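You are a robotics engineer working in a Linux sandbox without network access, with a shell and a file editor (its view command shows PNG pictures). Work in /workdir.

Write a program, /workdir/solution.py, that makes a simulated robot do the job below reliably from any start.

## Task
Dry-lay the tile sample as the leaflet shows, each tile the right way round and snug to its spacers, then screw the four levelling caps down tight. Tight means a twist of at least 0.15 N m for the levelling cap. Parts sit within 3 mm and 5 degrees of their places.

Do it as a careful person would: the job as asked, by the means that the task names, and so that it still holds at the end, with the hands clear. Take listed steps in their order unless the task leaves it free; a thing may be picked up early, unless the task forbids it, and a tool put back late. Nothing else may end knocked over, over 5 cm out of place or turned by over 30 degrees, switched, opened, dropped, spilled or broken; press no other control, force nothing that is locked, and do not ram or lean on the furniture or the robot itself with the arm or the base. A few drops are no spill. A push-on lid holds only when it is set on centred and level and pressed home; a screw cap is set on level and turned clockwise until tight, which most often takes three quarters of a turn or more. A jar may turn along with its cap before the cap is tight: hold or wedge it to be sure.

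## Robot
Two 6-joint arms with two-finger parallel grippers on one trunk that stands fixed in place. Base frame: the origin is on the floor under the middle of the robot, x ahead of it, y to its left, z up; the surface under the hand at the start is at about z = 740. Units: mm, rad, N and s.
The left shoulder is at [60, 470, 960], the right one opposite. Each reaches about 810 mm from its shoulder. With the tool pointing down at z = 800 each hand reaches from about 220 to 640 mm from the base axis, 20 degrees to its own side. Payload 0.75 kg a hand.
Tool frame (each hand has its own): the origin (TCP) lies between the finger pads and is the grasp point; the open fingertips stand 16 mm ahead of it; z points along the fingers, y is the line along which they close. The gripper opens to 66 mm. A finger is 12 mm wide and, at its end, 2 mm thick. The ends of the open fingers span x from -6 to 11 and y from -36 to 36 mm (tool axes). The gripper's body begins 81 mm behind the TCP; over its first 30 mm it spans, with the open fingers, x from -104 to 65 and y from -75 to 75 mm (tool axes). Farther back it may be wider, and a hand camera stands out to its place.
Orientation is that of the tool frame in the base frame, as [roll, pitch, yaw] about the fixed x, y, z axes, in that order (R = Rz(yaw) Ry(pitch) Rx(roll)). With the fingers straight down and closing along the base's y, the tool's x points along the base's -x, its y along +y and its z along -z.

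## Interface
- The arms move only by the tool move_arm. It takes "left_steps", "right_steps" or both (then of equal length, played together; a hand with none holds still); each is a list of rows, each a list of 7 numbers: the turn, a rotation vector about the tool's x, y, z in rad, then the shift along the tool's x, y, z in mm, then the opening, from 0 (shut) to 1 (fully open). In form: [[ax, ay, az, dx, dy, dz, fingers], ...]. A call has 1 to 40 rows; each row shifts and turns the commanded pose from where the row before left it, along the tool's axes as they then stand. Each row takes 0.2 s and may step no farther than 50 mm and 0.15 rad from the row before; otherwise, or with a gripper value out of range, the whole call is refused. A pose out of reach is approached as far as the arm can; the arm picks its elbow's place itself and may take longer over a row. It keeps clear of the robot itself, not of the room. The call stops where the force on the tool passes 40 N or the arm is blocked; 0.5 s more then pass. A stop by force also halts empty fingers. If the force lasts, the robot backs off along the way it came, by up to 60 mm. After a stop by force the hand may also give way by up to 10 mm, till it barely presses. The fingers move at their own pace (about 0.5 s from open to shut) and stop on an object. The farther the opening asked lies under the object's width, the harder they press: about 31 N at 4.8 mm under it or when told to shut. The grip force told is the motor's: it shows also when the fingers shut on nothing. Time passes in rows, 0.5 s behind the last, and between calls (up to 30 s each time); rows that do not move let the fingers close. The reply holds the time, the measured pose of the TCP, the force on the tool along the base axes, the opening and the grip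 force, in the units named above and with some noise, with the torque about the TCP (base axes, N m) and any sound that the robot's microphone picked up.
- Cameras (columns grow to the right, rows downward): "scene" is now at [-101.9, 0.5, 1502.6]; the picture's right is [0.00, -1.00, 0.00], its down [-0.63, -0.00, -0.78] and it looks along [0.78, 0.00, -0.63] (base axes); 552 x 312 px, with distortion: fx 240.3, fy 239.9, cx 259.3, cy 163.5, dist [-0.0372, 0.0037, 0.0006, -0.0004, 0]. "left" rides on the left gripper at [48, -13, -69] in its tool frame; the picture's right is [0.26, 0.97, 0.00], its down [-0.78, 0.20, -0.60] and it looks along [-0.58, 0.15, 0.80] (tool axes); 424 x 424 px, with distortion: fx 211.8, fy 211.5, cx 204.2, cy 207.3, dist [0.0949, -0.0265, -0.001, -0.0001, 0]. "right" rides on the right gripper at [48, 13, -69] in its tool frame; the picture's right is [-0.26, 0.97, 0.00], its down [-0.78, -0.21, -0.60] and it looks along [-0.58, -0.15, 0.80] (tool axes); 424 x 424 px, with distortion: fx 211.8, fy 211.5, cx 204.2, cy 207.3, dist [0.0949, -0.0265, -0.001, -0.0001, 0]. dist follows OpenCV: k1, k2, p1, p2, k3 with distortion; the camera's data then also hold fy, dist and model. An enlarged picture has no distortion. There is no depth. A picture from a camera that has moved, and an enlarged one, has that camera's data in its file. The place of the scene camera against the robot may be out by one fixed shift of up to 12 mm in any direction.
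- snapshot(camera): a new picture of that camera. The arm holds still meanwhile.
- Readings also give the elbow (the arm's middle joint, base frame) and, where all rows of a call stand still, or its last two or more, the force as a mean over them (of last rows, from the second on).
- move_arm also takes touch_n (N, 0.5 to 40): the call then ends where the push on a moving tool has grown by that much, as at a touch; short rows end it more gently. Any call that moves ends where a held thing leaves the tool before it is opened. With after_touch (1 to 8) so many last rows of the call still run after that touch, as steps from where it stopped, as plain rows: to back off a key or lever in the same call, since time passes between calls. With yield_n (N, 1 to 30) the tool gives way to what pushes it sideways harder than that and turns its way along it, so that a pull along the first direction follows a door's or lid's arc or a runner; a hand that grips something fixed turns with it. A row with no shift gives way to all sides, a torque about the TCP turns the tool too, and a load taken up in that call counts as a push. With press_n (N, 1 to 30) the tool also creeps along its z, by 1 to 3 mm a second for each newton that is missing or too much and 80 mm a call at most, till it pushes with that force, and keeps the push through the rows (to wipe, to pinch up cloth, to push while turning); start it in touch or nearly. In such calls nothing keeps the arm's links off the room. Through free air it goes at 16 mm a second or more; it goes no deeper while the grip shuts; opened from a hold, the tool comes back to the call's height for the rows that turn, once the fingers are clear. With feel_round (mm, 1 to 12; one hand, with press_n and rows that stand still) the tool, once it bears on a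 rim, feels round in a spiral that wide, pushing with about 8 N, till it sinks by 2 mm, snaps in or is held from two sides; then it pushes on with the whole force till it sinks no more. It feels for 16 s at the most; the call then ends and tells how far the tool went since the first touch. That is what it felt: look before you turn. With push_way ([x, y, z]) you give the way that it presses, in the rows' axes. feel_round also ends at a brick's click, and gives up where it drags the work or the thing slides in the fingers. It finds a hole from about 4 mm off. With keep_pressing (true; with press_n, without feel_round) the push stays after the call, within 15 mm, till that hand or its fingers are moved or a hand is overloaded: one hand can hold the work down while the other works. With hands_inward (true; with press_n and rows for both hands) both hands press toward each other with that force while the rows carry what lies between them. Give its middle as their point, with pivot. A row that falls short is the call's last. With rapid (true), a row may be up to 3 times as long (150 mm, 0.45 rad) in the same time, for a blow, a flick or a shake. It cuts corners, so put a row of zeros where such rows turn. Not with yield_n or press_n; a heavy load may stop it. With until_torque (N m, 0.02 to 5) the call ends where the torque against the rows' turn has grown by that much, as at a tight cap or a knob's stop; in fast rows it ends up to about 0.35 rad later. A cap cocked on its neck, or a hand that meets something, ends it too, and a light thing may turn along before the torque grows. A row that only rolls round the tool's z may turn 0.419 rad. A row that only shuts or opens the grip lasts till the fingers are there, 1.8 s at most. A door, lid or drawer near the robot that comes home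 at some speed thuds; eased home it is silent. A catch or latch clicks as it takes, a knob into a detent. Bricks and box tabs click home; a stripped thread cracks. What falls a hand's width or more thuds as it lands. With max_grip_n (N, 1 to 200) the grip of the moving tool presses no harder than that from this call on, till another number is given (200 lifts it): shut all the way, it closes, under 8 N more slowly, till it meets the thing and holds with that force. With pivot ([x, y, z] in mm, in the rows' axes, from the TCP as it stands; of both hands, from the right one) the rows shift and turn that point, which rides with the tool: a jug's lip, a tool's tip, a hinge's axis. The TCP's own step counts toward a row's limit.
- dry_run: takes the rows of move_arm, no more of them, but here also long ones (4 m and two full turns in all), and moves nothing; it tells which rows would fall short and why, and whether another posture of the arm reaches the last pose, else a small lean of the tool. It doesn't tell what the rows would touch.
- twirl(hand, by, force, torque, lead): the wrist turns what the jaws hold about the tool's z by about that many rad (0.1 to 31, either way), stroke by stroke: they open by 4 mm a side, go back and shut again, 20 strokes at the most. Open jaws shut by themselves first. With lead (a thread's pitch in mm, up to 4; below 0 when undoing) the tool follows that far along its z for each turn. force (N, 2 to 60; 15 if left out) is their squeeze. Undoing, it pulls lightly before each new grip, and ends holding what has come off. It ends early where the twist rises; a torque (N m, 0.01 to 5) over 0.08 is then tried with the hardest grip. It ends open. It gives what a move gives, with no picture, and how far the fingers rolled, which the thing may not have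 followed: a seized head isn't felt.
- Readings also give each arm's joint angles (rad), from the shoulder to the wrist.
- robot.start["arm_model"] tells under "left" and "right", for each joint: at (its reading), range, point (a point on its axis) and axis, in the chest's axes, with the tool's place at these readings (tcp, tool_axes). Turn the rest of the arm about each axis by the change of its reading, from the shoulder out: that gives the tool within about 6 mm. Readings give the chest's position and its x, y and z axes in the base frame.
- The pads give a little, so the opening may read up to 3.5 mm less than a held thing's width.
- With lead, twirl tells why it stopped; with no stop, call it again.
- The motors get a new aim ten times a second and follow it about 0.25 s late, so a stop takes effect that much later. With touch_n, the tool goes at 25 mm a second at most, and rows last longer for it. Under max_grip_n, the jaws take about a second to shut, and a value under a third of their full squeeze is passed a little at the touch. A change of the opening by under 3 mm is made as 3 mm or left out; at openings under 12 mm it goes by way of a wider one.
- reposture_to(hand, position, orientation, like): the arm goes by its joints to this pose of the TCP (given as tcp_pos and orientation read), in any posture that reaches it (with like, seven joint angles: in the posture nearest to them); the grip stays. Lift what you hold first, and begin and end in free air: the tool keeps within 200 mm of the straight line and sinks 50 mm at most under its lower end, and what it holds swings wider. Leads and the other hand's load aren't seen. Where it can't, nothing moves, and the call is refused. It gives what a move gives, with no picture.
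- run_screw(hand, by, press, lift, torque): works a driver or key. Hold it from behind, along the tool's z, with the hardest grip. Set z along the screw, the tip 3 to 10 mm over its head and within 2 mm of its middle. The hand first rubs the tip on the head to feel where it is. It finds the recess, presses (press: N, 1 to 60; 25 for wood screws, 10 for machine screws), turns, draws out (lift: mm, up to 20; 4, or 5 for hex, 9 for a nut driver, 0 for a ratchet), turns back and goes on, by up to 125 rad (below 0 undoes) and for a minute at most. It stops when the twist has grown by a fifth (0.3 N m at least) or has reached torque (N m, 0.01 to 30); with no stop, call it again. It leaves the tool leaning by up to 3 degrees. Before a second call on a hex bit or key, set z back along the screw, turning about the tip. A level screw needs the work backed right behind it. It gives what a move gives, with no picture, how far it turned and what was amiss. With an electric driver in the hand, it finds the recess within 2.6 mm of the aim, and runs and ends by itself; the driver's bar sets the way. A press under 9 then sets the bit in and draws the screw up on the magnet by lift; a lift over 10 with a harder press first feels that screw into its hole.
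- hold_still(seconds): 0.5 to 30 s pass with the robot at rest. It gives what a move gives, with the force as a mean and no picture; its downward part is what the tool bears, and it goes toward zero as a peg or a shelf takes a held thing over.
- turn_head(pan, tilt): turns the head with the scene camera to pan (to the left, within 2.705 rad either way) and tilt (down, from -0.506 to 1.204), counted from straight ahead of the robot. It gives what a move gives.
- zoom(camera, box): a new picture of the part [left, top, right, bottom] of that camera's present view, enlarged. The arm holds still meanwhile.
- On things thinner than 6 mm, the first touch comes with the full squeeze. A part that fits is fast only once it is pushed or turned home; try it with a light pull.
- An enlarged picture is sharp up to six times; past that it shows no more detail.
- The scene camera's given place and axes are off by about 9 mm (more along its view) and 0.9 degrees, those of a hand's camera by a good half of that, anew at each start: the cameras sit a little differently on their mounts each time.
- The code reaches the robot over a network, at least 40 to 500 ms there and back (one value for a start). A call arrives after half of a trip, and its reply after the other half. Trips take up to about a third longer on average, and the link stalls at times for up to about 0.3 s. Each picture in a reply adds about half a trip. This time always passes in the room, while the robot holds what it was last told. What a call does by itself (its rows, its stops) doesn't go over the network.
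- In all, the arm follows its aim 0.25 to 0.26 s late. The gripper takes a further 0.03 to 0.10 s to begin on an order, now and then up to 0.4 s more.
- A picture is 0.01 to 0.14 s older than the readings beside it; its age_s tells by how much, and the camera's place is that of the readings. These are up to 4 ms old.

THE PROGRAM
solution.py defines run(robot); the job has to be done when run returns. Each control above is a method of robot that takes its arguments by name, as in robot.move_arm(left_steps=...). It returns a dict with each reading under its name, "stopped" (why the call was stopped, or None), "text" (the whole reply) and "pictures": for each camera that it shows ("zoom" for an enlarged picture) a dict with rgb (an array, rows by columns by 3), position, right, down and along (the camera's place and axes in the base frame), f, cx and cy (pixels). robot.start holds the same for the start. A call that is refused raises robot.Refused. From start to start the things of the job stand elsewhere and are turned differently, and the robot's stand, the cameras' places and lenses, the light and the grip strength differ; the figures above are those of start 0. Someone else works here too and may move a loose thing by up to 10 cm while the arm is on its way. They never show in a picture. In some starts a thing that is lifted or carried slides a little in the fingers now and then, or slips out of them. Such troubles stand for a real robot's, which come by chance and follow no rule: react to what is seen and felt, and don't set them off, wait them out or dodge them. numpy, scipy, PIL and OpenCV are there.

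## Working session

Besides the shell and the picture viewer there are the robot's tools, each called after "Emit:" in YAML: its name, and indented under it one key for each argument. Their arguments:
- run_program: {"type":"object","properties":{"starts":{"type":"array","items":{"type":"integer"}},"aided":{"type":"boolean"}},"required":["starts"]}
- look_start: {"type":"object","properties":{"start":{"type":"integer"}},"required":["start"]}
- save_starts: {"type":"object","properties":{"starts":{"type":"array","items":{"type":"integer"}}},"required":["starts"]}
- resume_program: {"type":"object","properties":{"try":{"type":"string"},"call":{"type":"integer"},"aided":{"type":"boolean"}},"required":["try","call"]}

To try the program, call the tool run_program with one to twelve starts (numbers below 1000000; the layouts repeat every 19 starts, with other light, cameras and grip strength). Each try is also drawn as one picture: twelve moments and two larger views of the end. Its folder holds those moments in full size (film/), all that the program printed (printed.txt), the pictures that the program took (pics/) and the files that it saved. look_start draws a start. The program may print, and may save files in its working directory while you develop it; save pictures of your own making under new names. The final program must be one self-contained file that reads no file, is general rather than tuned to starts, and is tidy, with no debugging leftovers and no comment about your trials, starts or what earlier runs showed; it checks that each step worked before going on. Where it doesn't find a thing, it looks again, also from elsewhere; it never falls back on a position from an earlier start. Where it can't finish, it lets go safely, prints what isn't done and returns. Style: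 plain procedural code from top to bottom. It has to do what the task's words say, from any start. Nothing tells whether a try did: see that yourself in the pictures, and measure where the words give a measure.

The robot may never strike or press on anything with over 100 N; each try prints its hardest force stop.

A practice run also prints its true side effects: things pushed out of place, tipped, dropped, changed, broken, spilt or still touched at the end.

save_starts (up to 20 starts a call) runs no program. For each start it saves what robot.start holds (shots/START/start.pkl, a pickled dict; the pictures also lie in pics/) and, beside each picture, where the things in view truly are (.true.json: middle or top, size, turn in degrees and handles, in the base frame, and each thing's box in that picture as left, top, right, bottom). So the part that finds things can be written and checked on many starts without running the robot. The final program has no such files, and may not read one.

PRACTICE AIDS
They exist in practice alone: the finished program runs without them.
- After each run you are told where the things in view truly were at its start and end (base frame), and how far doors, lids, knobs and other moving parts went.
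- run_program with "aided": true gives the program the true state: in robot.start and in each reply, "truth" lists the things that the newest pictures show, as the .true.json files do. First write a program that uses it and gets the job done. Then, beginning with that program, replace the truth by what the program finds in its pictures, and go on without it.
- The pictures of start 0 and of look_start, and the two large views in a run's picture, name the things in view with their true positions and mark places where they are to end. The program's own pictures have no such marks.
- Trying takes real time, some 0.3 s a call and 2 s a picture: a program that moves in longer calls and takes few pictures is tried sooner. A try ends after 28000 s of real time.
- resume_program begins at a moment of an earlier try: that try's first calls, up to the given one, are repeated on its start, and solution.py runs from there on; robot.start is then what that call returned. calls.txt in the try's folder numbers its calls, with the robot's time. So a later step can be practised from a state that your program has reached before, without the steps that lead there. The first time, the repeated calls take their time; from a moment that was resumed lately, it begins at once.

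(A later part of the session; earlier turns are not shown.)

```bash
cd /workdir && cat dev/n1.py dev/n2.py dev/m8.py dev/p1.py; ls runs; ls runs/020_start0 | head -30
```

```text
TRACE = True
def run(robot):
    arms = {h: new_arm(robot, h) for h in SIDE}
    job = {"robot": robot, "arms": arms, "parts": []}
    for arm in arms.values():
        follow(arm, swing(arm["hand"], arm["read"], pose(leaning(0.0, 0.0), (310, -470 * SIDE[arm["hand"]], 960))))
    find_board(job)
    survey(job)
    for arm in arms.values():
        calibrate(job, arm)
        park(job, arm)
    save_job(job, "cal")
    kind = "edge"
    for k in (0, 1, 3, 2):
        part, arm, grip, start, goal, arrives = plan_move(job, kind, k)
        take(job, arm, part, grip, start)
        put_down(job, arm, grip, goal)
        part["place"] = k
        save_job(job, "down%d" % k)
        slide_home(job, part)
        survey(job)
    save_job(job, "edges")
TRACE = False
def run(robot):
    job = load_job(robot, "/workdir/runs/020_start0/down3.pkl")
    tile = part_at(job, "edge", 3); kind = "edge"; home = place_of(job, kind, 3)
    arm = job["arms"]["right"]
    global PRESS_N
    for lean, opening, N in ((25, 48, 15.0), (38, 48, 15.0), (25, 36, 15.0), (25, 48, 24.0)):
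        PRESS_N = N
        print("CASE", lean, opening, N)
        M = tile["pose"]
        grip = inv(tool_at(M[:3, 3], leaning(bearing("right", M[:3, 3]), lean * DEG), LOW_TIP)) @ M
        arm["opening"] = opening
        travel(job, arm, shift(0, 0, 14) @ tile["pose"] @ inv(grip), still=3)
        seen = look_at(arm, kind, tile["pose"], 5)
        tile["pose"] = levelled(seen)
        G = tile["pose"] @ inv(grip)
        settle(arm, shift(0, 0, 8) @ G, 2.0, 4.0, 1.0 * DEG, tries=3)
        follow(arm, straight(true_pose(arm), G, 3), 1, np.zeros(6))
        hold = {"pull": np.zeros(2), "z": seen[2, 3], "wrench": np.array([0, 0, -PRESS_N, 0, 0, 0]), "place": home}
        exert(arm, true_pose(arm), hold["wrench"])
        for goal in ((34, 0, 0), (20, 0, 10), (22, -16, 0), (22, 2, -10), (20, -10, 0), None):
            pic, camera = hand_picture(arm)
            seen = fit_part(pic, camera, kind, tile["pose"], (4, 4, 3, .02, .02, .15), 6)[0]
            print("  hand", offset_of(home, tile["pose"]) * [1, 1, 57.3], "tile", offset_of(home, seen) * [1, 1, 57.3], "t", arm["reply"]["clock"], "next", goal)
            tile["pose"] = flat(*seen[:2, 3], hold["z"], yaw_of(seen))
            hold["grip"] = inv(true_pose(arm)) @ tile["pose"]
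            if goal is None: break
            drag(arm, hold, home @ flat(goal[0], goal[1], 0, goal[2] * DEG))
            tile["pose"] = levelled(true_pose(arm) @ hold["grip"])
        G = true_pose(arm)
        for share in (0.5, 0.0):
            exert(arm, G, share * hold["wrench"] * (0.6, 0.6, 1, 0, 0, 0), 0)
        rise(arm, 14)
    park(job, arm)
    send(arm, [], 2); print("lag", (joints_for("right", arm["aim"]) - joints_for("right", arm["read"])) / DEG)
    A = arm["aim"]
    r = robot.reposture_to(hand="right", position=A[:3, 3].tolist(), orientation=Rotation.from_matrix(A[:3, :3]).as_euler("xyz").tolist(), like=arm["reply"]["right_joint angles"])
    take_reply(arm, r); print(r["text"][:300]); print("lag", (joints_for("right", arm["aim"]) - joints_for("right", arm["read"])) / DEG)
    send(arm, [], 2); print("lag", (joints_for("right", arm["aim"]) - joints_for("right", arm["read"])) / DEG)
GRIP = np.array([4.4, 0, 9.0])
LOW_TIP = np.array([9.4, 0, 15.0])
def tile_grip(M, k, lean, along=0.0, height=3.5):
    heading = yaw_of(M) + k * QUARTER
    G = tool_at(M[:3, 3] + along * rot_z(heading)[:, 0], leaning(heading, lean), GRIP)
    G[2, 3] += M[2, 3] - TILE_THICK + height - apply(G, [(9.4, 0, 15), (-0.6, 0, 15)])[:, 2].min()
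    return G
def see(job, arm, part, doubt=4.0, tag=""):
    pic, camera = hand_picture(arm)
    M, share, cov = fit_part(pic, camera, part["kind"], part["pose"], (doubt, doubt, 3, 0.02, 0.02, 0.08), doubt + 2)
    print("see", tag, part["kind"], M[:3, 3], "yaw", round(yaw_of(M) / DEG, 2), "tilt", round(tilt_of(M) / DEG, 2), "share", round(share, 2), "sd", np.sqrt(np.diag(cov)) * [1, 1, 1, 57, 57, 57])
    if tag.startswith("b"):
        B, s, cov = fit_part(pic, camera, "centre", job["board"], (2, 2, 2, 0.01, 0.01, 0.01), 4)
        print("   board", difference(job["board"], B) * [1, 1, 1, 57, 57, 57], round(s, 2), "rel", (inv(B) @ M)[:3, 3], round(yaw_of(inv(B) @ M) / DEG, 2))
    return M
def plane_stiffness(arm):
    J = jacobian(arm["hand"], joints_for(arm["hand"], arm["read"]), LOW_TIP)[:3]
    return inv(J / STIFFNESS @ J.T)[:2, :2]
def exert(arm, M, force, still=1):
    """Commands a true pose in which the fingertips exert a force."""
    q = joints_to_read(arm, M)
    J = jacobian(arm["hand"], q, LOW_TIP)[:3]
    return send(arm, [forward(arm["hand"], q + lead(arm, q, arm["way"]) + J.T @ force / STIFFNESS)], still)
def drag(arm, st, goal, step=2.0, ref=None):
    grip, N = st["grip"], st["N"]
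    now = true_pose(arm) @ inv(grip)
    origin = st.get("origin", now[:2, 3]).copy(); length = norm(goal[:2, 3] - origin); u = (goal[:2, 3] - origin) / length
    n = np.array([-u[1], u[0]])
    f = 0.40 * (N + 1.2)
    K = plane_stiffness(arm)
    stuck = 0; ahead = 0
    for i in range(int(length / step * 2) + 8):
        done = (now[:2, 3] - origin) @ u
        if done > length - 0.8 or stuck > 5: break
        ahead = min(max(ahead, done) + step, done + 4, length)
        xy = origin + u * ahead
        d = u + n * np.clip((xy - now[:2, 3]) @ n / 6, -0.6, 0.6); d /= norm(d)
        st["twist"] = np.clip(st["twist"] + 0.6 * wrap(yaw_of(goal) - yaw_of(now)), -3 * DEG, 3 * DEG)
        target = flat(*xy, st["z"], yaw_of(goal) + st["twist"]) @ grip
        dq = joints_to_read(arm, shift(*(2 * u), 0) @ target) - joints_to_read(arm, target)
        arm["way"] = np.where(abs(dq) > 0.04 * DEG, np.sign(dq), arm["way"])
        exert(arm, target, np.r_[f * d + st["pull"], -N])
        before, now = now, true_pose(arm) @ inv(grip)
        st["pull"] += 0.6 * K @ (xy - now[:2, 3])
        st["pull"] *= min(1, 9 / norm(st["pull"]))
        stuck = stuck + 1 if norm(now[:2, 3] - before[:2, 3]) < 0.3 else 0
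        rel = inv(ref) @ now; B = rot_z(bearing(arm["hand"], now[:3, 3])).T
        print("  at", rel[:3, 3], round(yaw_of(rel) / DEG, 2), "pull", B[:2, :2] @ st["pull"], "F", B @ arm["reply"][arm["hand"] + "_force"])
CAP_GRIP = np.array([4.4, 0, 8.5])
def cap_grip(top, heading, lean):
    G = tool_at(top, leaning(heading, lean), CAP_GRIP)
    G[2, 3] += top[2] - CAP_HEIGHT + 9.5 - apply(G, [(9.4, 0, 15), (-0.6, 0, 15)])[:, 2].min()
    return G
def see_cap(arm, M, doubt=3.0, tag="", tilt=0.01):
    pic, camera = hand_picture(arm, M[:3, 3] - (0, 0, 14), 45)
    M, share, cov = fit_part(pic, camera, "cap", M, (doubt, doubt, doubt, tilt, tilt, 0), doubt + 1)
    print("cap", tag, M[:3, 3], "axis", M[:2, 2] / DEG, "share", round(share, 2), "sd", np.sqrt(np.diag(cov)) * [1, 1, 1, 57, 57, 57])
    for t in arm["reply"].get("truth", []) or []:
        pass
    return M
def cap_truth(arm):
    T = arm["reply"].get("truth") or []
    T = T["things"] if isinstance(T, dict) else T
    c = [t for t in T if "cap" in t["name"] and t["centre"][2] > 770]
    return [(t["centre"], t["yaw"], t.get("tilt")) for t in c]
def sounds(arm):
    return [l for l in arm["reply"]["text"].split("\n") if not l.split(":")[0] in arm["reply"] and not l.startswith(("left joints", "right joints", "truth"))][:3]
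def run(robot):
    job = load_job(robot, "/workdir/runs/017_start0/on.pkl")
    arm = job["arms"]["left"]; part = arm["held"]
    post = apply(job["board"], (-PITCH / 2, PITCH / 2, POST_TOP))
    mouth = apply(part["in_tool"], (0, 0, -CAP_HEIGHT))
    y0 = yaw_of(true_pose(arm) @ part["in_tool"])
    def over(dz, a):
        return flat(post[0], post[1] + 0.3, post[2] + CAP_HEIGHT + dz, y0 + a * DEG) @ inv(part["in_tool"])
    def tell(tag):
        r = arm["reply"]; C = true_pose(arm) @ part["in_tool"]
        print(tag, apply(true_pose(arm), mouth) - post, round(wrap(yaw_of(C) - y0) / DEG, 1), r["left_ft_torque"], r["left_grip_width"], cap_truth(arm), sounds(arm))
    z = -16.0
    set_fingers(arm, 44, 1)
    last = None
    for stroke in range(16):
        z = max(-23, z - 2.5 * 90 / 360)
        follow(arm, [over(z, a) for a in np.arange(-67.5 if stroke else 0, 16, 7.5)], 1)
        set_fingers(arm, 0, 1); tell("shut")
        before = cap_truth(arm)[0][1]
        if cap_truth(arm)[0][0][2] > 782.5:
            follow(arm, [over(z, a) for a in np.arange(7.5, -76, -7.5)], 1, wrench=np.zeros(6)); tell("turn")
        else:
            for a in np.arange(7.5, -76, -7.5):
                follow(arm, [over(z, a)], 1, wrench=np.zeros(6)); tell("turn %d" % a)
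        turned = wrap((before - cap_truth(arm)[0][1]) * DEG) / DEG
        set_fingers(arm, 44, 1)
        if stroke == 9: save_job(job, "near")
        if turned < 30: break
    hand_picture(arm, post, 40)
    save_job(job, "on")
import sys,json,glob,time
exec("".join(open(f).read() for f in sorted(glob.glob('src/[a-e]_*.py'))))
np.set_printoptions(precision=0, suppress=True, linewidth=220)
V=len(sys.argv)<4
def note(*a):
    if V: print("    ",*a)
B={0:(540,21),1:(540,-79),7:(492,-29),6:(442,-29)}
for g,l in ((0,[2,3,4,9,13,14,16,17,18]),(1,[5,12]),(7,[8,10,11,15])):
    for s in l: B[s]=B[g]
def mk(s,off=(0,0)):
    T={}
    for f in glob.glob(f'shots/{s}/pics/*.true.json'):
        for t in json.load(open(f))['things']: T[tuple(t['centre'])]=t
    parts=[]
    for t in T.values():
        kind=t['name'].split()[0].replace('levelling','cap')
        parts.append(dict(kind=kind,place=None,pose=flat(*t['centre'][:2],t['foot_top_z'][1],(t['yaw']+90*(kind=='edge'))*DEG)))
    return dict(board=flat(*B[s],FACE_Z),parts=parts,arms={h:dict(hand=h,model=np.zeros(18)) for h in SIDE})
def desc(arm,grip,M):
    G=M@inv(grip); h=np.arctan2(-G[0,1],G[1,1]); return "lean %.0f head %.0f wrist %.0f"%(np.arccos(-G[2,2])/DEG,h/DEG,norm(wrist_of(G)-shoulder(arm['hand'])))
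if __name__=="__main__":
  for s in range(int(sys.argv[1]),int(sys.argv[2])):
    job=mk(s); t0=time.time(); print("START",s,B[s]); out=[]
    for kind in ("edge","corner","cap"):
        for k in sorted(range(4),key=lambda k:-round(place_of(job,kind,k)[0,3]/20)):
            try:
                for i in range(4):
                    part,arm,grip,start,goal,arrives=plan_move(job,kind,k)
                    note("   from",desc(arm,grip,start),"to",desc(arm,grip,goal),goal[:2,3])
                    part['pose']=goal
                    if arrives: break
                P=place_of(job,kind,k); rel=inv(P)@goal
                if kind!='cap':
                    a,o,g=plan_press(job,part,[goal,P])
                    out.append("%s%d:%s%s(%.0f,%.0f,%.0f)%s%d"%(kind[0],k,arm['hand'][0],'*'*i,rel[0,3],rel[1,3],yaw_of(rel)/DEG,a['hand'][0],o))
                else:
                    c,a,b=stroke_for(job,arm,part,P[:3,3],grip)
                    out.append("K%d:%s%s %.0f"%(k,arm['hand'][0],'*'*i,(a-b)/DEG))
                part['pose']=P;part['place']=k
            except Trouble as e: out.append("%s%d FAIL %s"%(kind,k,e))
    print("  "," ".join(out),"t=%.0f"%(time.time()-t0),flush=True)
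002_start1
003_start0
004_start0
005_start0
006_start0
006_start3
007_start3
008_start0
009_start0
010_start0
011_start0
012_start0
013_start0
014_start0
015_start0
016_start0
017_start0
018_start0
019_start0
020_start0
021_start0
cal.pkl
calls.txt
down0.pkl
down1.pkl
down3.pkl
film
film.png
log.pkl
pics
printed.txt
solution.py
```

View /workdir/start0/pics/000_scene.png

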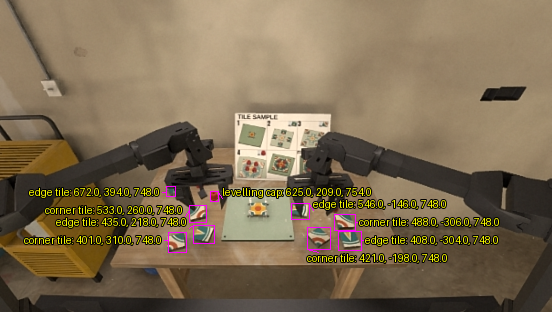

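```bash
cd /workdir && ls runs/020_start0/pics | wc -l; ls runs/020_start0/pics | grep png | tr '\n' ' '; cat runs/021_start0/printed.txt | cut -c1-200 | head -80
```

```text
114
000_left.png 000_right.png 000_scene.png 006_scene.png 007_zoom.png 008_zoom.png 010_zoom.png 011_zoom.png 012_zoom.png 016_left.png 018_left.png 022_left.png 025_left.png 027_left.png 031_left.png 034_left.png 037_left.png 042_right.png 045_right.png 048_right.png 051_right.png 053_right.png 057_right.png 059_right.png 063_right.png 067_left.png 076_left.png 086_left.png 090_left.png 120_left.png 136_left.png 165_left.png 176_left.png 191_left.png 193_left.png 208_left.png 219_left.png 226_zoom.png 227_zoom.png 228_zoom.png 230_left.png 244_left.png 252_left.png 259_left.png 265_zoom.png 266_zoom.png 267_zoom.png 270_right.png 280_right.png 287_right.png 291_right.png 296_right.png 312_right.png 319_zoom.png 320_zoom.png 321_zoom.png 323_right.png CASE 25 48 15.0
  travel right [526.23 -62.19 784.11] miss [-1.49  0.76 -2.92] rows 18
  measure edge share 1.00 [-0.32 -0.79  0.25  0.12 -0.04 -0.43]
  settled 1 [0.29 0.1  0.57] [-0.33 -0.25 -0.13]
  hand [13.84 -6.18 -0.43] tile [13.96 -6.25 -0.46] t 443.4 next (34, 0, 0)
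  hand [40.08  6.81 -1.3 ] tile [39.65  6.75 -1.3 ] t 446.4 next (20, 0, 10)
  hand [19.36 -4.78  0.78] tile [20.28 -4.37  0.49] t 448.4 next (22, -16, 0)
  hand [ 21.89 -18.24   0.79] tile [ 21.71 -18.48   0.57] t 451.4 next (22, 2, -10)
  hand [20.8   1.91 -4.91] tile [20.71  1.26 -3.01] t 460.7 next (20, -10, 0)
  hand [ 20.45 -10.42  -1.01] tile [ 14.97 -14.52  -1.65] t 463.8 next None
  go right [517.13 -65.73 785.58] miss [ 0.38 -0.93 -0.16]
CASE 38 48 15.0
  travel right [516.62 -63.32 785.33] miss [ 0.6   1.07 -0.95] rows 9
  measure edge share 1.00 [ 0.8  -1.6  -0.07  0.02 -0.03 -0.38]
  settled 1 [1.05 0.91 1.05] [-0.04 -0.62 -0.2 ]
  hand [ 15.72 -16.14  -2.04] tile [ 16.31 -16.91  -2.22] t 476.1 next (34, 0, 0)
  hand [36.23  2.23 -0.46] tile [36.06  2.17 -0.96] t 488.2 next (20, 0, 10)
  hand [20.27  0.09  6.65] tile [20.5   0.13  5.93] t 498.9 next (22, -16, 0)
  hand [ 22.37 -19.53   4.47] tile [ 22.37 -19.35   4.23] t 503.1 next (22, 2, -10)
  hand [20.89  1.2  -5.57] tile [22.18 -1.77  0.26] t 512.4 next (20, -10, 0)
  hand [21.19 -9.74  0.43] tile [21.76 -9.31  0.27] t 514.4 next None
  go right [522.36 -67.33 785.7 ] miss [1.96 1.62 1.72]
CASE 25 36 15.0
  travel right [522.29 -69.79 784.29] miss [2.21 2.84 3.15] rows 7
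  measure edge share 0.99 [-0.14 -2.48 -0.18  0.01 -0.03 -0.18]
  settled 2 [1.47 1.07 1.86] [0.29 0.03 0.09]
  hand [ 21.63 -11.79   0.09] tile [ 22.3  -12.36  -0.05] t 527.4 next (34, 0, 0)
  hand [33.66 -0.13  0.55] tile [33.4  -0.27 -0.08] t 542.9 next (20, 0, 10)
  hand [18.96  0.41  6.12] tile [19.72  0.58  4.15] t 557.5 next (22, -16, 0)
  hand [ 20.07 -16.17   3.06] tile [ 19.77 -16.24   2.75] t 560.5 next (22, 2, -10)
  hand [20.26  1.52 -3.8 ] tile [21.03 -0.09  0.31] t 569.8 next (20, -10, 0)
  hand [ 14.99 -15.2   -0.06] tile [ 15.31 -14.53   0.5 ] t 575.5 next None
  go right [518.12 -60.09 785.85] miss [-0.58 -1.66 -0.82]
CASE 25 48 24.0
  travel right [517.06 -63.28 784.11] miss [-0.42 -0.6  -1.71] rows 8
  measure edge share 1.00 [-0.29 -0.71 -0.06  0.21 -0.04 -0.07]
  settled 1 [ 0.36 -1.43 -0.85] [-0.39  0.07 -0.06]
  hand [ 15.03 -15.24   0.43] tile [ 15.3  -15.58   0.44] t 587.6 next (34, 0, 0)
  hand [38.62  3.85 -1.14] tile [38.05  3.51 -1.07] t 598.4 next (20, 0, 10)
  hand [19.99  0.22  2.68] tile [20.72  0.14  1.1 ] t 604.3 next (22, -16, 0)
  hand [ 22.54 -19.47   0.54] tile [ 22.98 -19.16   0.18] t 607.2 next (22, 2, -10)
  hand [21.66  1.55 -6.76] tile [22.17  0.17 -3.02] t 614.5 next (20, -10, 0)
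  hand [ 22.91 -11.62  -1.87] tile [ 23.42 -11.36  -2.38] t 616.5 next None
  go right [518.64 -68.09 786.36] miss [-0.58 -1.15 -0.91]
  travel right [ 305.6 -470.   945. ] miss [ 2.08 -1.68  3.77] rows 23
lag [-0.13 -0.37 -0.07 -1.02  0.33  0.44]
clock: 628.2
left_tcp_pos: [312.0, 490.0, 952.9]
left_orientation: [3.107, -0.08, 3.074]
left_force: [-0.1, 0.1, -0.8]
left_ft_torque: [0.02, 0.01, 0.05]
left_grip_width: 57.3
left_finger_force: 30.6
left_joint angles: [-0.045, -0.227, 0.0, 2.187, -0.045, 1.258, -0.099]
left_elbow: [50.8, 469.9, 126
lag [ 0.05 -0.34 -0.14 -0.14  0.    0.67]
lag [ 0.03 -0.32 -0.18 -0.08  0.    0.41]
```

```bash
cd /workdir && ls runs/002_start1/pics runs/003_start0/pics runs/004_start0/pics | grep png | tr '\n' ' '; cat dev/mont.py
```

```text
000_left.png 000_right.png 000_scene.png 000_left.png 000_right.png 000_scene.png 005_scene.png 006_zoom.png 007_zoom.png 009_left.png 010_zoom.png 013_left.png 014_zoom.png 016_left.png 020_left.png 021_zoom.png 024_left.png 025_zoom.png 000_left.png 000_right.png 000_scene.png 005_zoom.png 006_zoom.png 008_zoom.png 011_zoom.png 013_zoom.png 017_left.png 019_left.png 022_left.png 024_left.png 026_left.png 029_left.png 031_left.png 034_left.png 036_left.png 038_left.png 041_left.png 044_left.png 046_left.png 048_left.png 051_left.png 053_left.png 056_left.png 058_left.png 060_left.png 063_left.png 065_left.png 068_left.png 070_zoom.png 074_right.png 077_right.png 079_right.png 081_right.png 084_right.png 086_right.png 088_right.png 091_right.png 093_right.png 095_right.png 098_right.png 100_right.png 103_right.png 105_right.png 107_right.png 110_right.png 112_right.png 114_right.png 117_right.png 119_right.png 121_right.png 123_right.png 126_zoom.png import sys
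from PIL import Image
def mont(ims,cols,out,scale=1):
    ims=[Image.open(i) if isinstance(i,str) else (i if isinstance(i,Image.Image) else Image.fromarray(i)) for i in ims]
    if scale!=1: ims=[i.resize((int(i.width*scale),int(i.height*scale)),Image.LANCZOS) for i in ims]
    w=max(i.width for i in ims);h=max(i.height for i in ims)
    m=Image.new('RGB',(w*cols,h*((len(ims)+cols-1)//cols)))
    for k,x in enumerate(ims): m.paste(x,(k%cols*w,k//cols*h))
    m.save(out)
if __name__=='__main__': mont(sys.argv[3:],int(sys.argv[1]),'/workdir/t.png',float(sys.argv[2]))
```

```bash
cd /workdir && python3 dev/mont.py 2 1 runs/003_start0/pics/006_zoom.png runs/003_start0/pics/007_zoom.png runs/003_start0/pics/010_zoom.png runs/003_start0/pics/021_zoom.png
```

```text
(no output)
```

View /workdir/t.png

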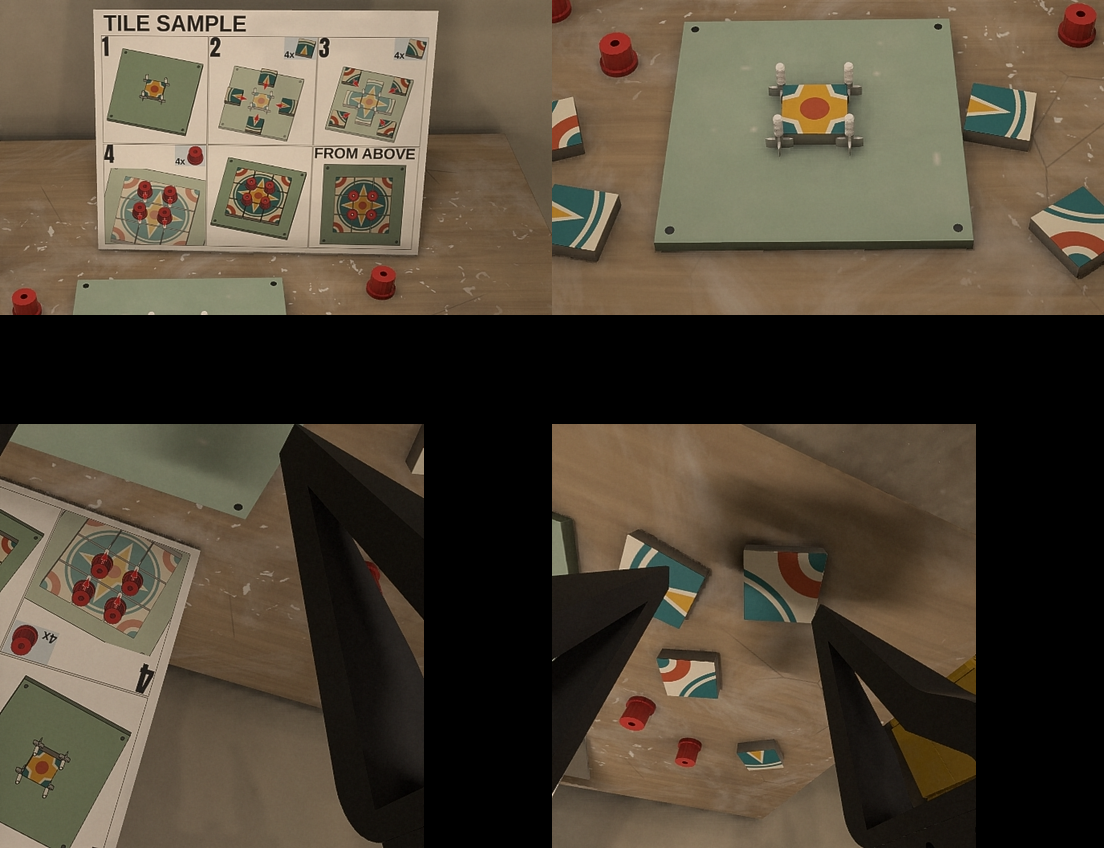

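```bash
cd /workdir && grep -n -E "slide|     at|press plan" runs/020_start0/printed.txt | cut -c1-130 | sed -n 1,150p
```

```text
59:press plan left (40, -12, 50, 0) cost 12.1
65:  slide edge 0 [14.96 88.23  0.08] slipped 0.7 [[14.  0.  0.]]
66:     at [13.9  88.05  0.08] pull [ 2.02 -0.13] F [-8.55  6.15 17.4 ] M -0
67:     at [14.02 87.42  0.09] pull [ 4.76 -0.37] F [-11.44   5.75  18.  ] M -0
68:     at [13.84 82.06 -0.08] pull [ 4.85 -0.19] F [-11.48   4.45  17.3 ] M -1
69:     at [14.12 77.41 -0.01] pull [3.88 0.07] F [-8.99  4.81 16.3 ] M 7
70:     at [14.31 75.84  0.04] pull [4.59 0.06] F [-13.71   4.53  16.9 ] M 4
71:     at [14.7  72.95  0.02] pull [4.38 0.12] F [-11.49   4.97  15.6 ] M 1
72:     at [14.84 72.6   0.05] pull [ 5.34 -0.01] F [-10.91   5.01  17.2 ] M 2
73:     at [14.25 66.94 -0.14] pull [4.54 0.2 ] F [-10.02   5.35  17.  ] M 0
74:     at [14.79 64.96  0.08] pull [4.48 0.2 ] F [-14.06   4.76  17.4 ] M 9
75:     at [14.87 64.02  0.06] pull [4.98 0.12] F [-10.49   5.61  18.1 ] M -1
76:     at [13.94 59.99 -0.16] pull [5.02 0.25] F [-6.52  5.51 15.1 ] M -1
77:     at [14.63 58.12 -0.09] pull [5.11 0.25] F [-12.72   5.29  16.2 ] M 9
78:     at [14.64 57.37  0.21] pull [5.93 0.16] F [-12.98   5.46  17.2 ] M 6
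79:     at [14.26 52.23  0.14] pull [5.12 0.33] F [-11.61   4.67  15.1 ] M -8
80:     at [14.72 50.21 -0.09] pull [4.95 0.33] F [-13.1    5.79  16.3 ] M -5
81:     at [14.93 49.69  0.13] pull [5.52 0.22] F [-12.93   6.04  17.3 ] M 6
82:     at [15.09 47.72  0.18] pull [5.95 0.1 ] F [-14.14   5.61  16.2 ] M -5
83:     at [15.16 47.52  0.12] pull [ 7.41 -0.13] F [-20.96   6.84  19.7 ] M -7
84:     at [16.44 46.73  0.3 ] pull [ 7.68 -0.45] F [-16.74   6.4   19.  ] M -5
85:     at [16.65 46.85  0.38] pull [ 8.33 -0.84] F [-18.71   9.18  18.6 ] M -13
86:     at [16.8  46.79  0.31] pull [ 8.72 -1.23] F [-22.29   9.61  20.1 ] M -16
87:     at [16.81 47.    0.32] pull [ 8.86 -1.56] F [-10.69  10.35  18.1 ] M -13
88:     at [16.9  46.89  0.31] pull [ 8.8  -1.88] F [-16.59  11.03  18.  ] M -13
89:     at [16.92 46.89  0.45] pull [ 8.73 -2.18] F [-9.09 11.55 16.9 ] M -13
90:     at [17.07 46.81  0.46] pull [ 8.64 -2.51] F [-9.51 11.61 18.4 ] M -19
91:     at [17.11 46.77  0.38] pull [ 8.54 -2.84] F [-16.83  10.85  18.7 ] M -19
94:  slide edge 0 [16.53 47.18 -1.61] slipped 1.2 [[14.  0.  0.]]
95:     at [16.52 46.99 -1.72] pull [ 3.69 -0.98] F [-12.02   8.47  18.2 ] M 5
96:     at [16.97 46.86 -1.69] pull [ 5.58 -1.26] F [-19.62   8.25  21.5 ] M 14
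97:     at [17.4  46.49 -1.3 ] pull [ 7.04 -1.56] F [-21.38  10.43  21.1 ] M 13
98:     at [18.35 45.58 -0.97] pull [ 7.26 -1.85] F [-15.8   9.   19.4] M -4
99:     at [18.81 45.24 -0.76] pull [ 7.39 -2.21] F [-19.32   9.35  19.  ] M -18
100:     at [19.1  45.13 -0.59] pull [ 7.39 -2.59] F [-16.29  11.14  19.6 ] M -26
101:     at [19.2  45.13 -0.65] pull [ 7.35 -2.98] F [-9.93 11.18 18.6 ] M -32
102:     at [19.24 44.95 -0.64] pull [ 7.15 -3.36] F [-11.15  11.63  17.5 ] M -30
103:     at [19.24 44.95 -0.64] pull [ 7.06 -3.76] F [-9.93 13.17 17.8 ] M -30
104:     at [19.29 44.97 -0.63] pull [ 6.95 -4.16] F [-1.94 14.7  17.3 ] M -30
105:     at [19.38 44.96 -0.64] pull [ 6.73 -4.56] F [-11.67  13.49  17.  ] M -30
106:     at [19.29 44.96 -0.64] pull [ 6.6  -4.95] F [-3.1  15.07 17.3 ] M -29
107:     at [19.29 45.06 -0.64] pull [ 6.54 -5.36] F [ 0.11 14.48 15.9 ] M -30
110:  slide edge 0 [18.36 46.71 -1.88] slipped 1.7 [[14.  0.  0.]]
111:     at [18.41 45.45 -1.85] pull [ 2.24 -1.66] F [-14.27   7.26  20.6 ] M 5
112:     at [18.5  44.92 -1.6 ] pull [ 3.26 -1.83] F [-13.59   9.15  20.6 ] M 10
113:     at [13.03 33.79 -2.41] pull [ 2.71 -1.09] F [-5.52  6.86 17.9 ] M 2
114:     at [15.   27.84 -2.25] pull [ 2.02 -0.77] F [-14.92   3.35  17.3 ] M 56
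115:     at [15.39 26.89 -1.48] pull [ 3.72 -0.76] F [-16.79   4.41  18.9 ] M 69
116:     at [15.88 22.33 -0.96] pull [ 3.08 -0.66] F [-3.63  5.8  17.5 ] M 42
117:     at [15.85 21.8  -0.58] pull [ 4.12 -0.72] F [-5.64  7.01 16.5 ] M 27
118:     at [13.85 14.39 -0.93] pull [ 3.12 -0.37] F [-10.31   6.42  16.1 ] M 15
119:     at [14.28 10.8  -0.42] pull [ 2.9  -0.24] F [-4.04  4.57 17.4 ] M 43
120:     at [14.38 10.39 -0.  ] pull [ 4.4  -0.26] F [-3.06  6.68 17.7 ] M 20
121:     at [14.57 10.39 -0.  ] pull [ 6.91 -0.39] F [-3.89  6.12 17.4 ] M 0
122:     at [13.28  5.69 -0.39] pull [ 7.62 -0.21] F [-8.92  5.05 16.3 ] M 0
123:     at [13.67  4.27 -0.2 ] pull [ 8.67 -0.16] F [-0.89  5.26 13.3 ] M 18
124:     at [13.8   3.46 -0.25] pull [ 9.   -0.16] F [-9.09  5.68 15.2 ] M 10
125:     at [13.74  3.16 -0.18] pull [ 9.   -0.18] F [-8.45  5.7  14.7 ] M 12
126:     at [13.72  2.85 -0.18] pull [ 9.   -0.19] F [-7.81  4.93 13.  ] M 9
127:     at [13.62  2.64 -0.19] pull [ 9.   -0.19] F [-6.29  5.29 12.6 ] M 9
128:     at [13.51  2.44 -0.31] pull [ 9.   -0.18] F [-6.48  4.74 12.1 ] M 9
129:     at [13.6   2.44 -0.31] pull [ 9.   -0.17] F [-10.94   5.69  13.6 ] M 15
130:     at [13.51  2.37 -0.24] pull [ 9.   -0.16] F [ 9.01  5.76 11.9 ] M 15
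131:     at [13.4   2.06 -0.25] pull [ 9.   -0.14] F [ 8.61  5.3  11.5 ] M 12
132:     at [13.29  1.75 -0.25] pull [ 9.  -0.1] F [-5.76  4.03 12.9 ] M 12
133:     at [13.2   1.55 -0.36] pull [ 9.   -0.06] F [-11.19   3.63  13.3 ] M 12
134:     at [13.1   1.24 -0.42] pull [ 9. -0.] F [-11.23   3.99  13.5 ] M 17
135:     at [13.17  1.07 -0.33] pull [9.   0.04] F [ 5.5   6.35 13.5 ] M 20
136:     at [13.12  0.78 -0.34] pull [9.   0.09] F [ 7.35  4.78 12.5 ] M 16
139:  slide edge 0 [13.67  1.8  -5.25] slipped 3.7 [[17.53  1.8  -2.62]]
140:     at [13.12  2.37 -4.88] pull [5.64 0.13] F [15.86 -3.77 12.9 ] M 84
141:     at [13.57  2.46 -4.63] pull [9.   0.27] F [-2.98 -3.29 15.2 ] M 96
142:     at [16.17  2.79 -4.08] pull [9.   0.21] F [ 1.84 -4.07 13.  ] M 87
143:     at [16.46  2.68 -4.08] pull [9.   0.18] F [-14.39  -3.69  15.  ] M 66
144:     at [16.46  2.78 -3.96] pull [9.   0.15] F [-5.77 -4.17 14.2 ] M 66
145:     at [16.51  2.66 -3.98] pull [9.   0.14] F [-13.81  -4.38  14.2 ] M 61
146:     at [16.61  2.66 -3.98] pull [9.   0.12] F [-12.57  -3.21  14.8 ] M 62
147:     at [16.65  2.68 -3.97] pull [9.  0.1] F [-11.68  -4.42  14.2 ] M 62
148:     at [16.84  2.57 -3.97] pull [9.   0.08] F [-11.56  -3.79  14.6 ] M 61
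151:  slide edge 0 [15.28  4.36 -4.07] slipped 4.2 [[24.  0.  0.]]
152:     at [15.04  5.04 -3.78] pull [6.07 0.07] F [-2.15 -2.58 14.8 ] M 55
153:     at [15.53  4.94 -3.1 ] pull [9.   0.11] F [-8.81 -1.62 16.  ] M 78
154:     at [17.68  3.62 -2.6 ] pull [9.  0.1] F [-9.45 -1.63 14.2 ] M 62
155:     at [18.04  3.43 -2.18] pull [9.   0.11] F [-13.74  -1.17  14.4 ] M 88
156:     at [18.52  3.27 -1.48] pull [9.   0.12] F [-5.99 -1.09 14.1 ] M 92
157:     at [18.89  3.02 -0.99] pull [9.   0.12] F [-2.59 -1.11 12.3 ] M 67
158:     at [18.98  3.03 -0.92] pull [9.   0.13] F [-2.43 -1.77 12.1 ] M 47
159:     at [19.08  2.92 -0.93] pull [9.   0.14] F [-2.36 -0.92 12.2 ] M 44
160:     at [19.21  2.93 -0.88] pull [9.   0.14] F [-2.43 -0.2  12.1 ] M 44
161:     at [19.31  2.93 -0.88] pull [9.   0.13] F [-2.05 -1.45 12.2 ] M 42
162:     at [19.31  2.93 -0.88] pull [9.   0.13] F [-2.27 -1.5  11.5 ] M 42
163:     at [19.41  2.93 -0.88] pull [9.   0.13] F [-2.5  -0.91 13.3 ] M 42
164:     at [19.6   2.83 -0.89] pull [9.   0.13] F [-12.96  -1.16  12.4 ] M 42
167:  slide edge 0 [19.12  3.25 -7.47] slipped 5.1 [[14.  0.  0.]]
168:     at [ 3.85  7.56 -6.54] pull [8.99 0.37] F [17.44  4.95 10.1 ] M 104
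171:  slide edge 0 [ 8.45  6.24 -3.14] slipped 5.1 [[16.54  6.24 -1.57]]
172:     at [ 7.21  5.91 -3.66] pull [8.99 0.44] F [11.75 -6.18 10.3 ] M 26
173:     at [11.15 11.84 -3.07] pull [9.   0.04] F [-4.14 -5.5  12.2 ] M 59
174:     at [11.81 12.52 -2.49] pull [ 9.   -0.14] F [ 0.4  -1.74 12.8 ] M 49
175:     at [11.95 12.41 -2.51] pull [ 9.   -0.15] F [-16.44  -1.76  14.9 ] M 38
176:     at [12.64 12.   -2.52] pull [ 9.   -0.14] F [-16.38  -1.19  14.8 ] M 38
177:     at [13.43 11.59 -2.53] pull [ 9.   -0.14] F [-15.7   -2.18  14.1 ] M 39
178:     at [13.64 11.59 -2.53] pull [ 9.   -0.15] F [-14.2   -2.11  14.4 ] M 39
179:     at [13.74 11.49 -2.53] pull [ 9.   -0.16] F [-12.67  -1.76  14.  ] M 39
180:     at [13.84 11.49 -2.53] pull [ 9.   -0.16] F [-10.76  -1.09  12.5 ] M 39
181:     at [13.94 11.49 -2.53] pull [ 9.   -0.17] F [-10.91  -1.86  13.  ] M 39
182:     at [14.03 11.28 -2.53] pull [ 9.   -0.18] F [-9.7  -1.12 12.9 ] M 39
183:     at [14.13 11.28 -2.53] pull [ 9.   -0.18] F [-9.98 -2.51 13.6 ] M 39
184:     at [14.27 11.29 -2.52] pull [ 9.  -0.2] F [-8.59 -1.37 13.1 ] M 39
187:  slide edge 0 [16.53 11.32 -1.83] slipped 5.2 [[14.  0.  0.]]
188:     at [11.4  12.35 -1.9 ] pull [9.   0.13] F [15.34  4.52 14.7 ] M 21
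189:     at [11.83 10.55 -1.74] pull [9.   0.16] F [ 2.87  2.64 13.3 ] M 39
190:     at [11.97 10.36 -1.77] pull [9.   0.11] F [-8.78  3.37 13.2 ] M 48
191:     at [11.86 10.23 -1.63] pull [9.   0.08] F [-8.89  3.66 12.6 ] M 50
192:     at [11.81 10.01 -1.41] pull [9.   0.07] F [-2.16  4.32 11.8 ] M 46
193:     at [11.9   9.91 -1.38] pull [9.   0.06] F [-2.74  3.45 12.  ] M 40
194:     at [11.97  9.7  -1.36] pull [9.   0.05] F [-12.44   2.92  14.1 ] M 39
195:     at [12.03  9.59 -1.25] pull [9.   0.04] F [-12.07   3.88  13.5 ] M 40
196:     at [12.07  9.37 -1.  ] pull [9.   0.04] F [-12.04   4.16  12.6 ] M 36
221:press plan left (23, -12, 50, 0) cost 3.5
248:press plan right (23, 0, 43, 0) cost 4.4
254:  slide edge 3 [13.93 -5.77 -0.46] slipped 0.1 [[14.  0.  0.]]
255:     at [13.7  -5.49 -0.27] pull [ 0.73 -0.12] F [-10.83   6.3   19.4 ] M 11
256:     at [13.57 -5.12  0.2 ] pull [ 2.2  -0.35] F [-15.24   6.44  19.9 ] M 13
257:     at [14.39 -1.83  0.15] pull [ 2.72 -0.36] F [-9.93  6.1  18.9 ] M -10
258:     at [15.08  3.89 -0.1 ] pull [ 1.27 -0.05] F [-10.38   4.94  16.  ] M -7
261:  slide edge 3 [14.98  3.18 -0.75] slipped 0.3 [[-4.  0.  0.]]
262:     at [14.78  3.48 -1.  ] pull [1.72 0.11] F [-12.22  -7.96  19.5 ] M 5
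263:     at [10.39  2.71 -0.92] pull [1.35 0.07] F [-3.6 -7.2 18. ] M 23
264:     at [10.18  2.75 -0.88] pull [1.76 0.22] F [-13.39  -7.18  19.8 ] M 26
265:     at [10.05  2.83 -0.99] pull [2.77 0.51] F [-8.02 -6.95 20.3 ] M 29
266:     at [ 9.65  2.74 -0.99] pull [3.75 0.79] F [-17.96  -7.71  21.  ] M 34
267:     at [ 6.9   3.43 -1.1 ] pull [3.34 0.96] F [-11.67  -7.73  19.8 ] M 36
268:     at [ 5.48  3.33 -1.09] pull [3.05 1.19] F [-13.78  -8.13  19.4 ] M 44
269:     at [ 5.27  3.4  -1.25] pull [3.32 1.56] F [-16.17  -9.49  21.  ] M 48
270:     at [ 3.82  3.19 -1.32] pull [3.14 1.83] F [ 0.19 -8.56 19.6 ] M 55
271:     at [ 3.3   3.16 -1.18] pull [3.26 2.18] F [-10.37  -9.79  18.6 ] M 58
272:     at [ 3.19  3.03 -1.28] pull [3.58 2.55] F [-14.33 -11.1   20.6 ] M 52
273:     at [ 1.06  2.71 -1.27] pull [3.18 2.77] F [-14.21  -9.99  18.8 ] M 57
274:     at [-0.66  2.39 -1.25] pull [2.88 3.01] F [-15.75 -10.61  20.4 ] M 56
275:     at [-3.5   1.44 -1.06] pull [2.39 3.13] F [ -8.01 -10.55  18.5 ] M 56
278:  slide edge 3 [ 9.67  2.29 -2.19] slipped 13.1 [[16.09  2.29 -1.09]]
```

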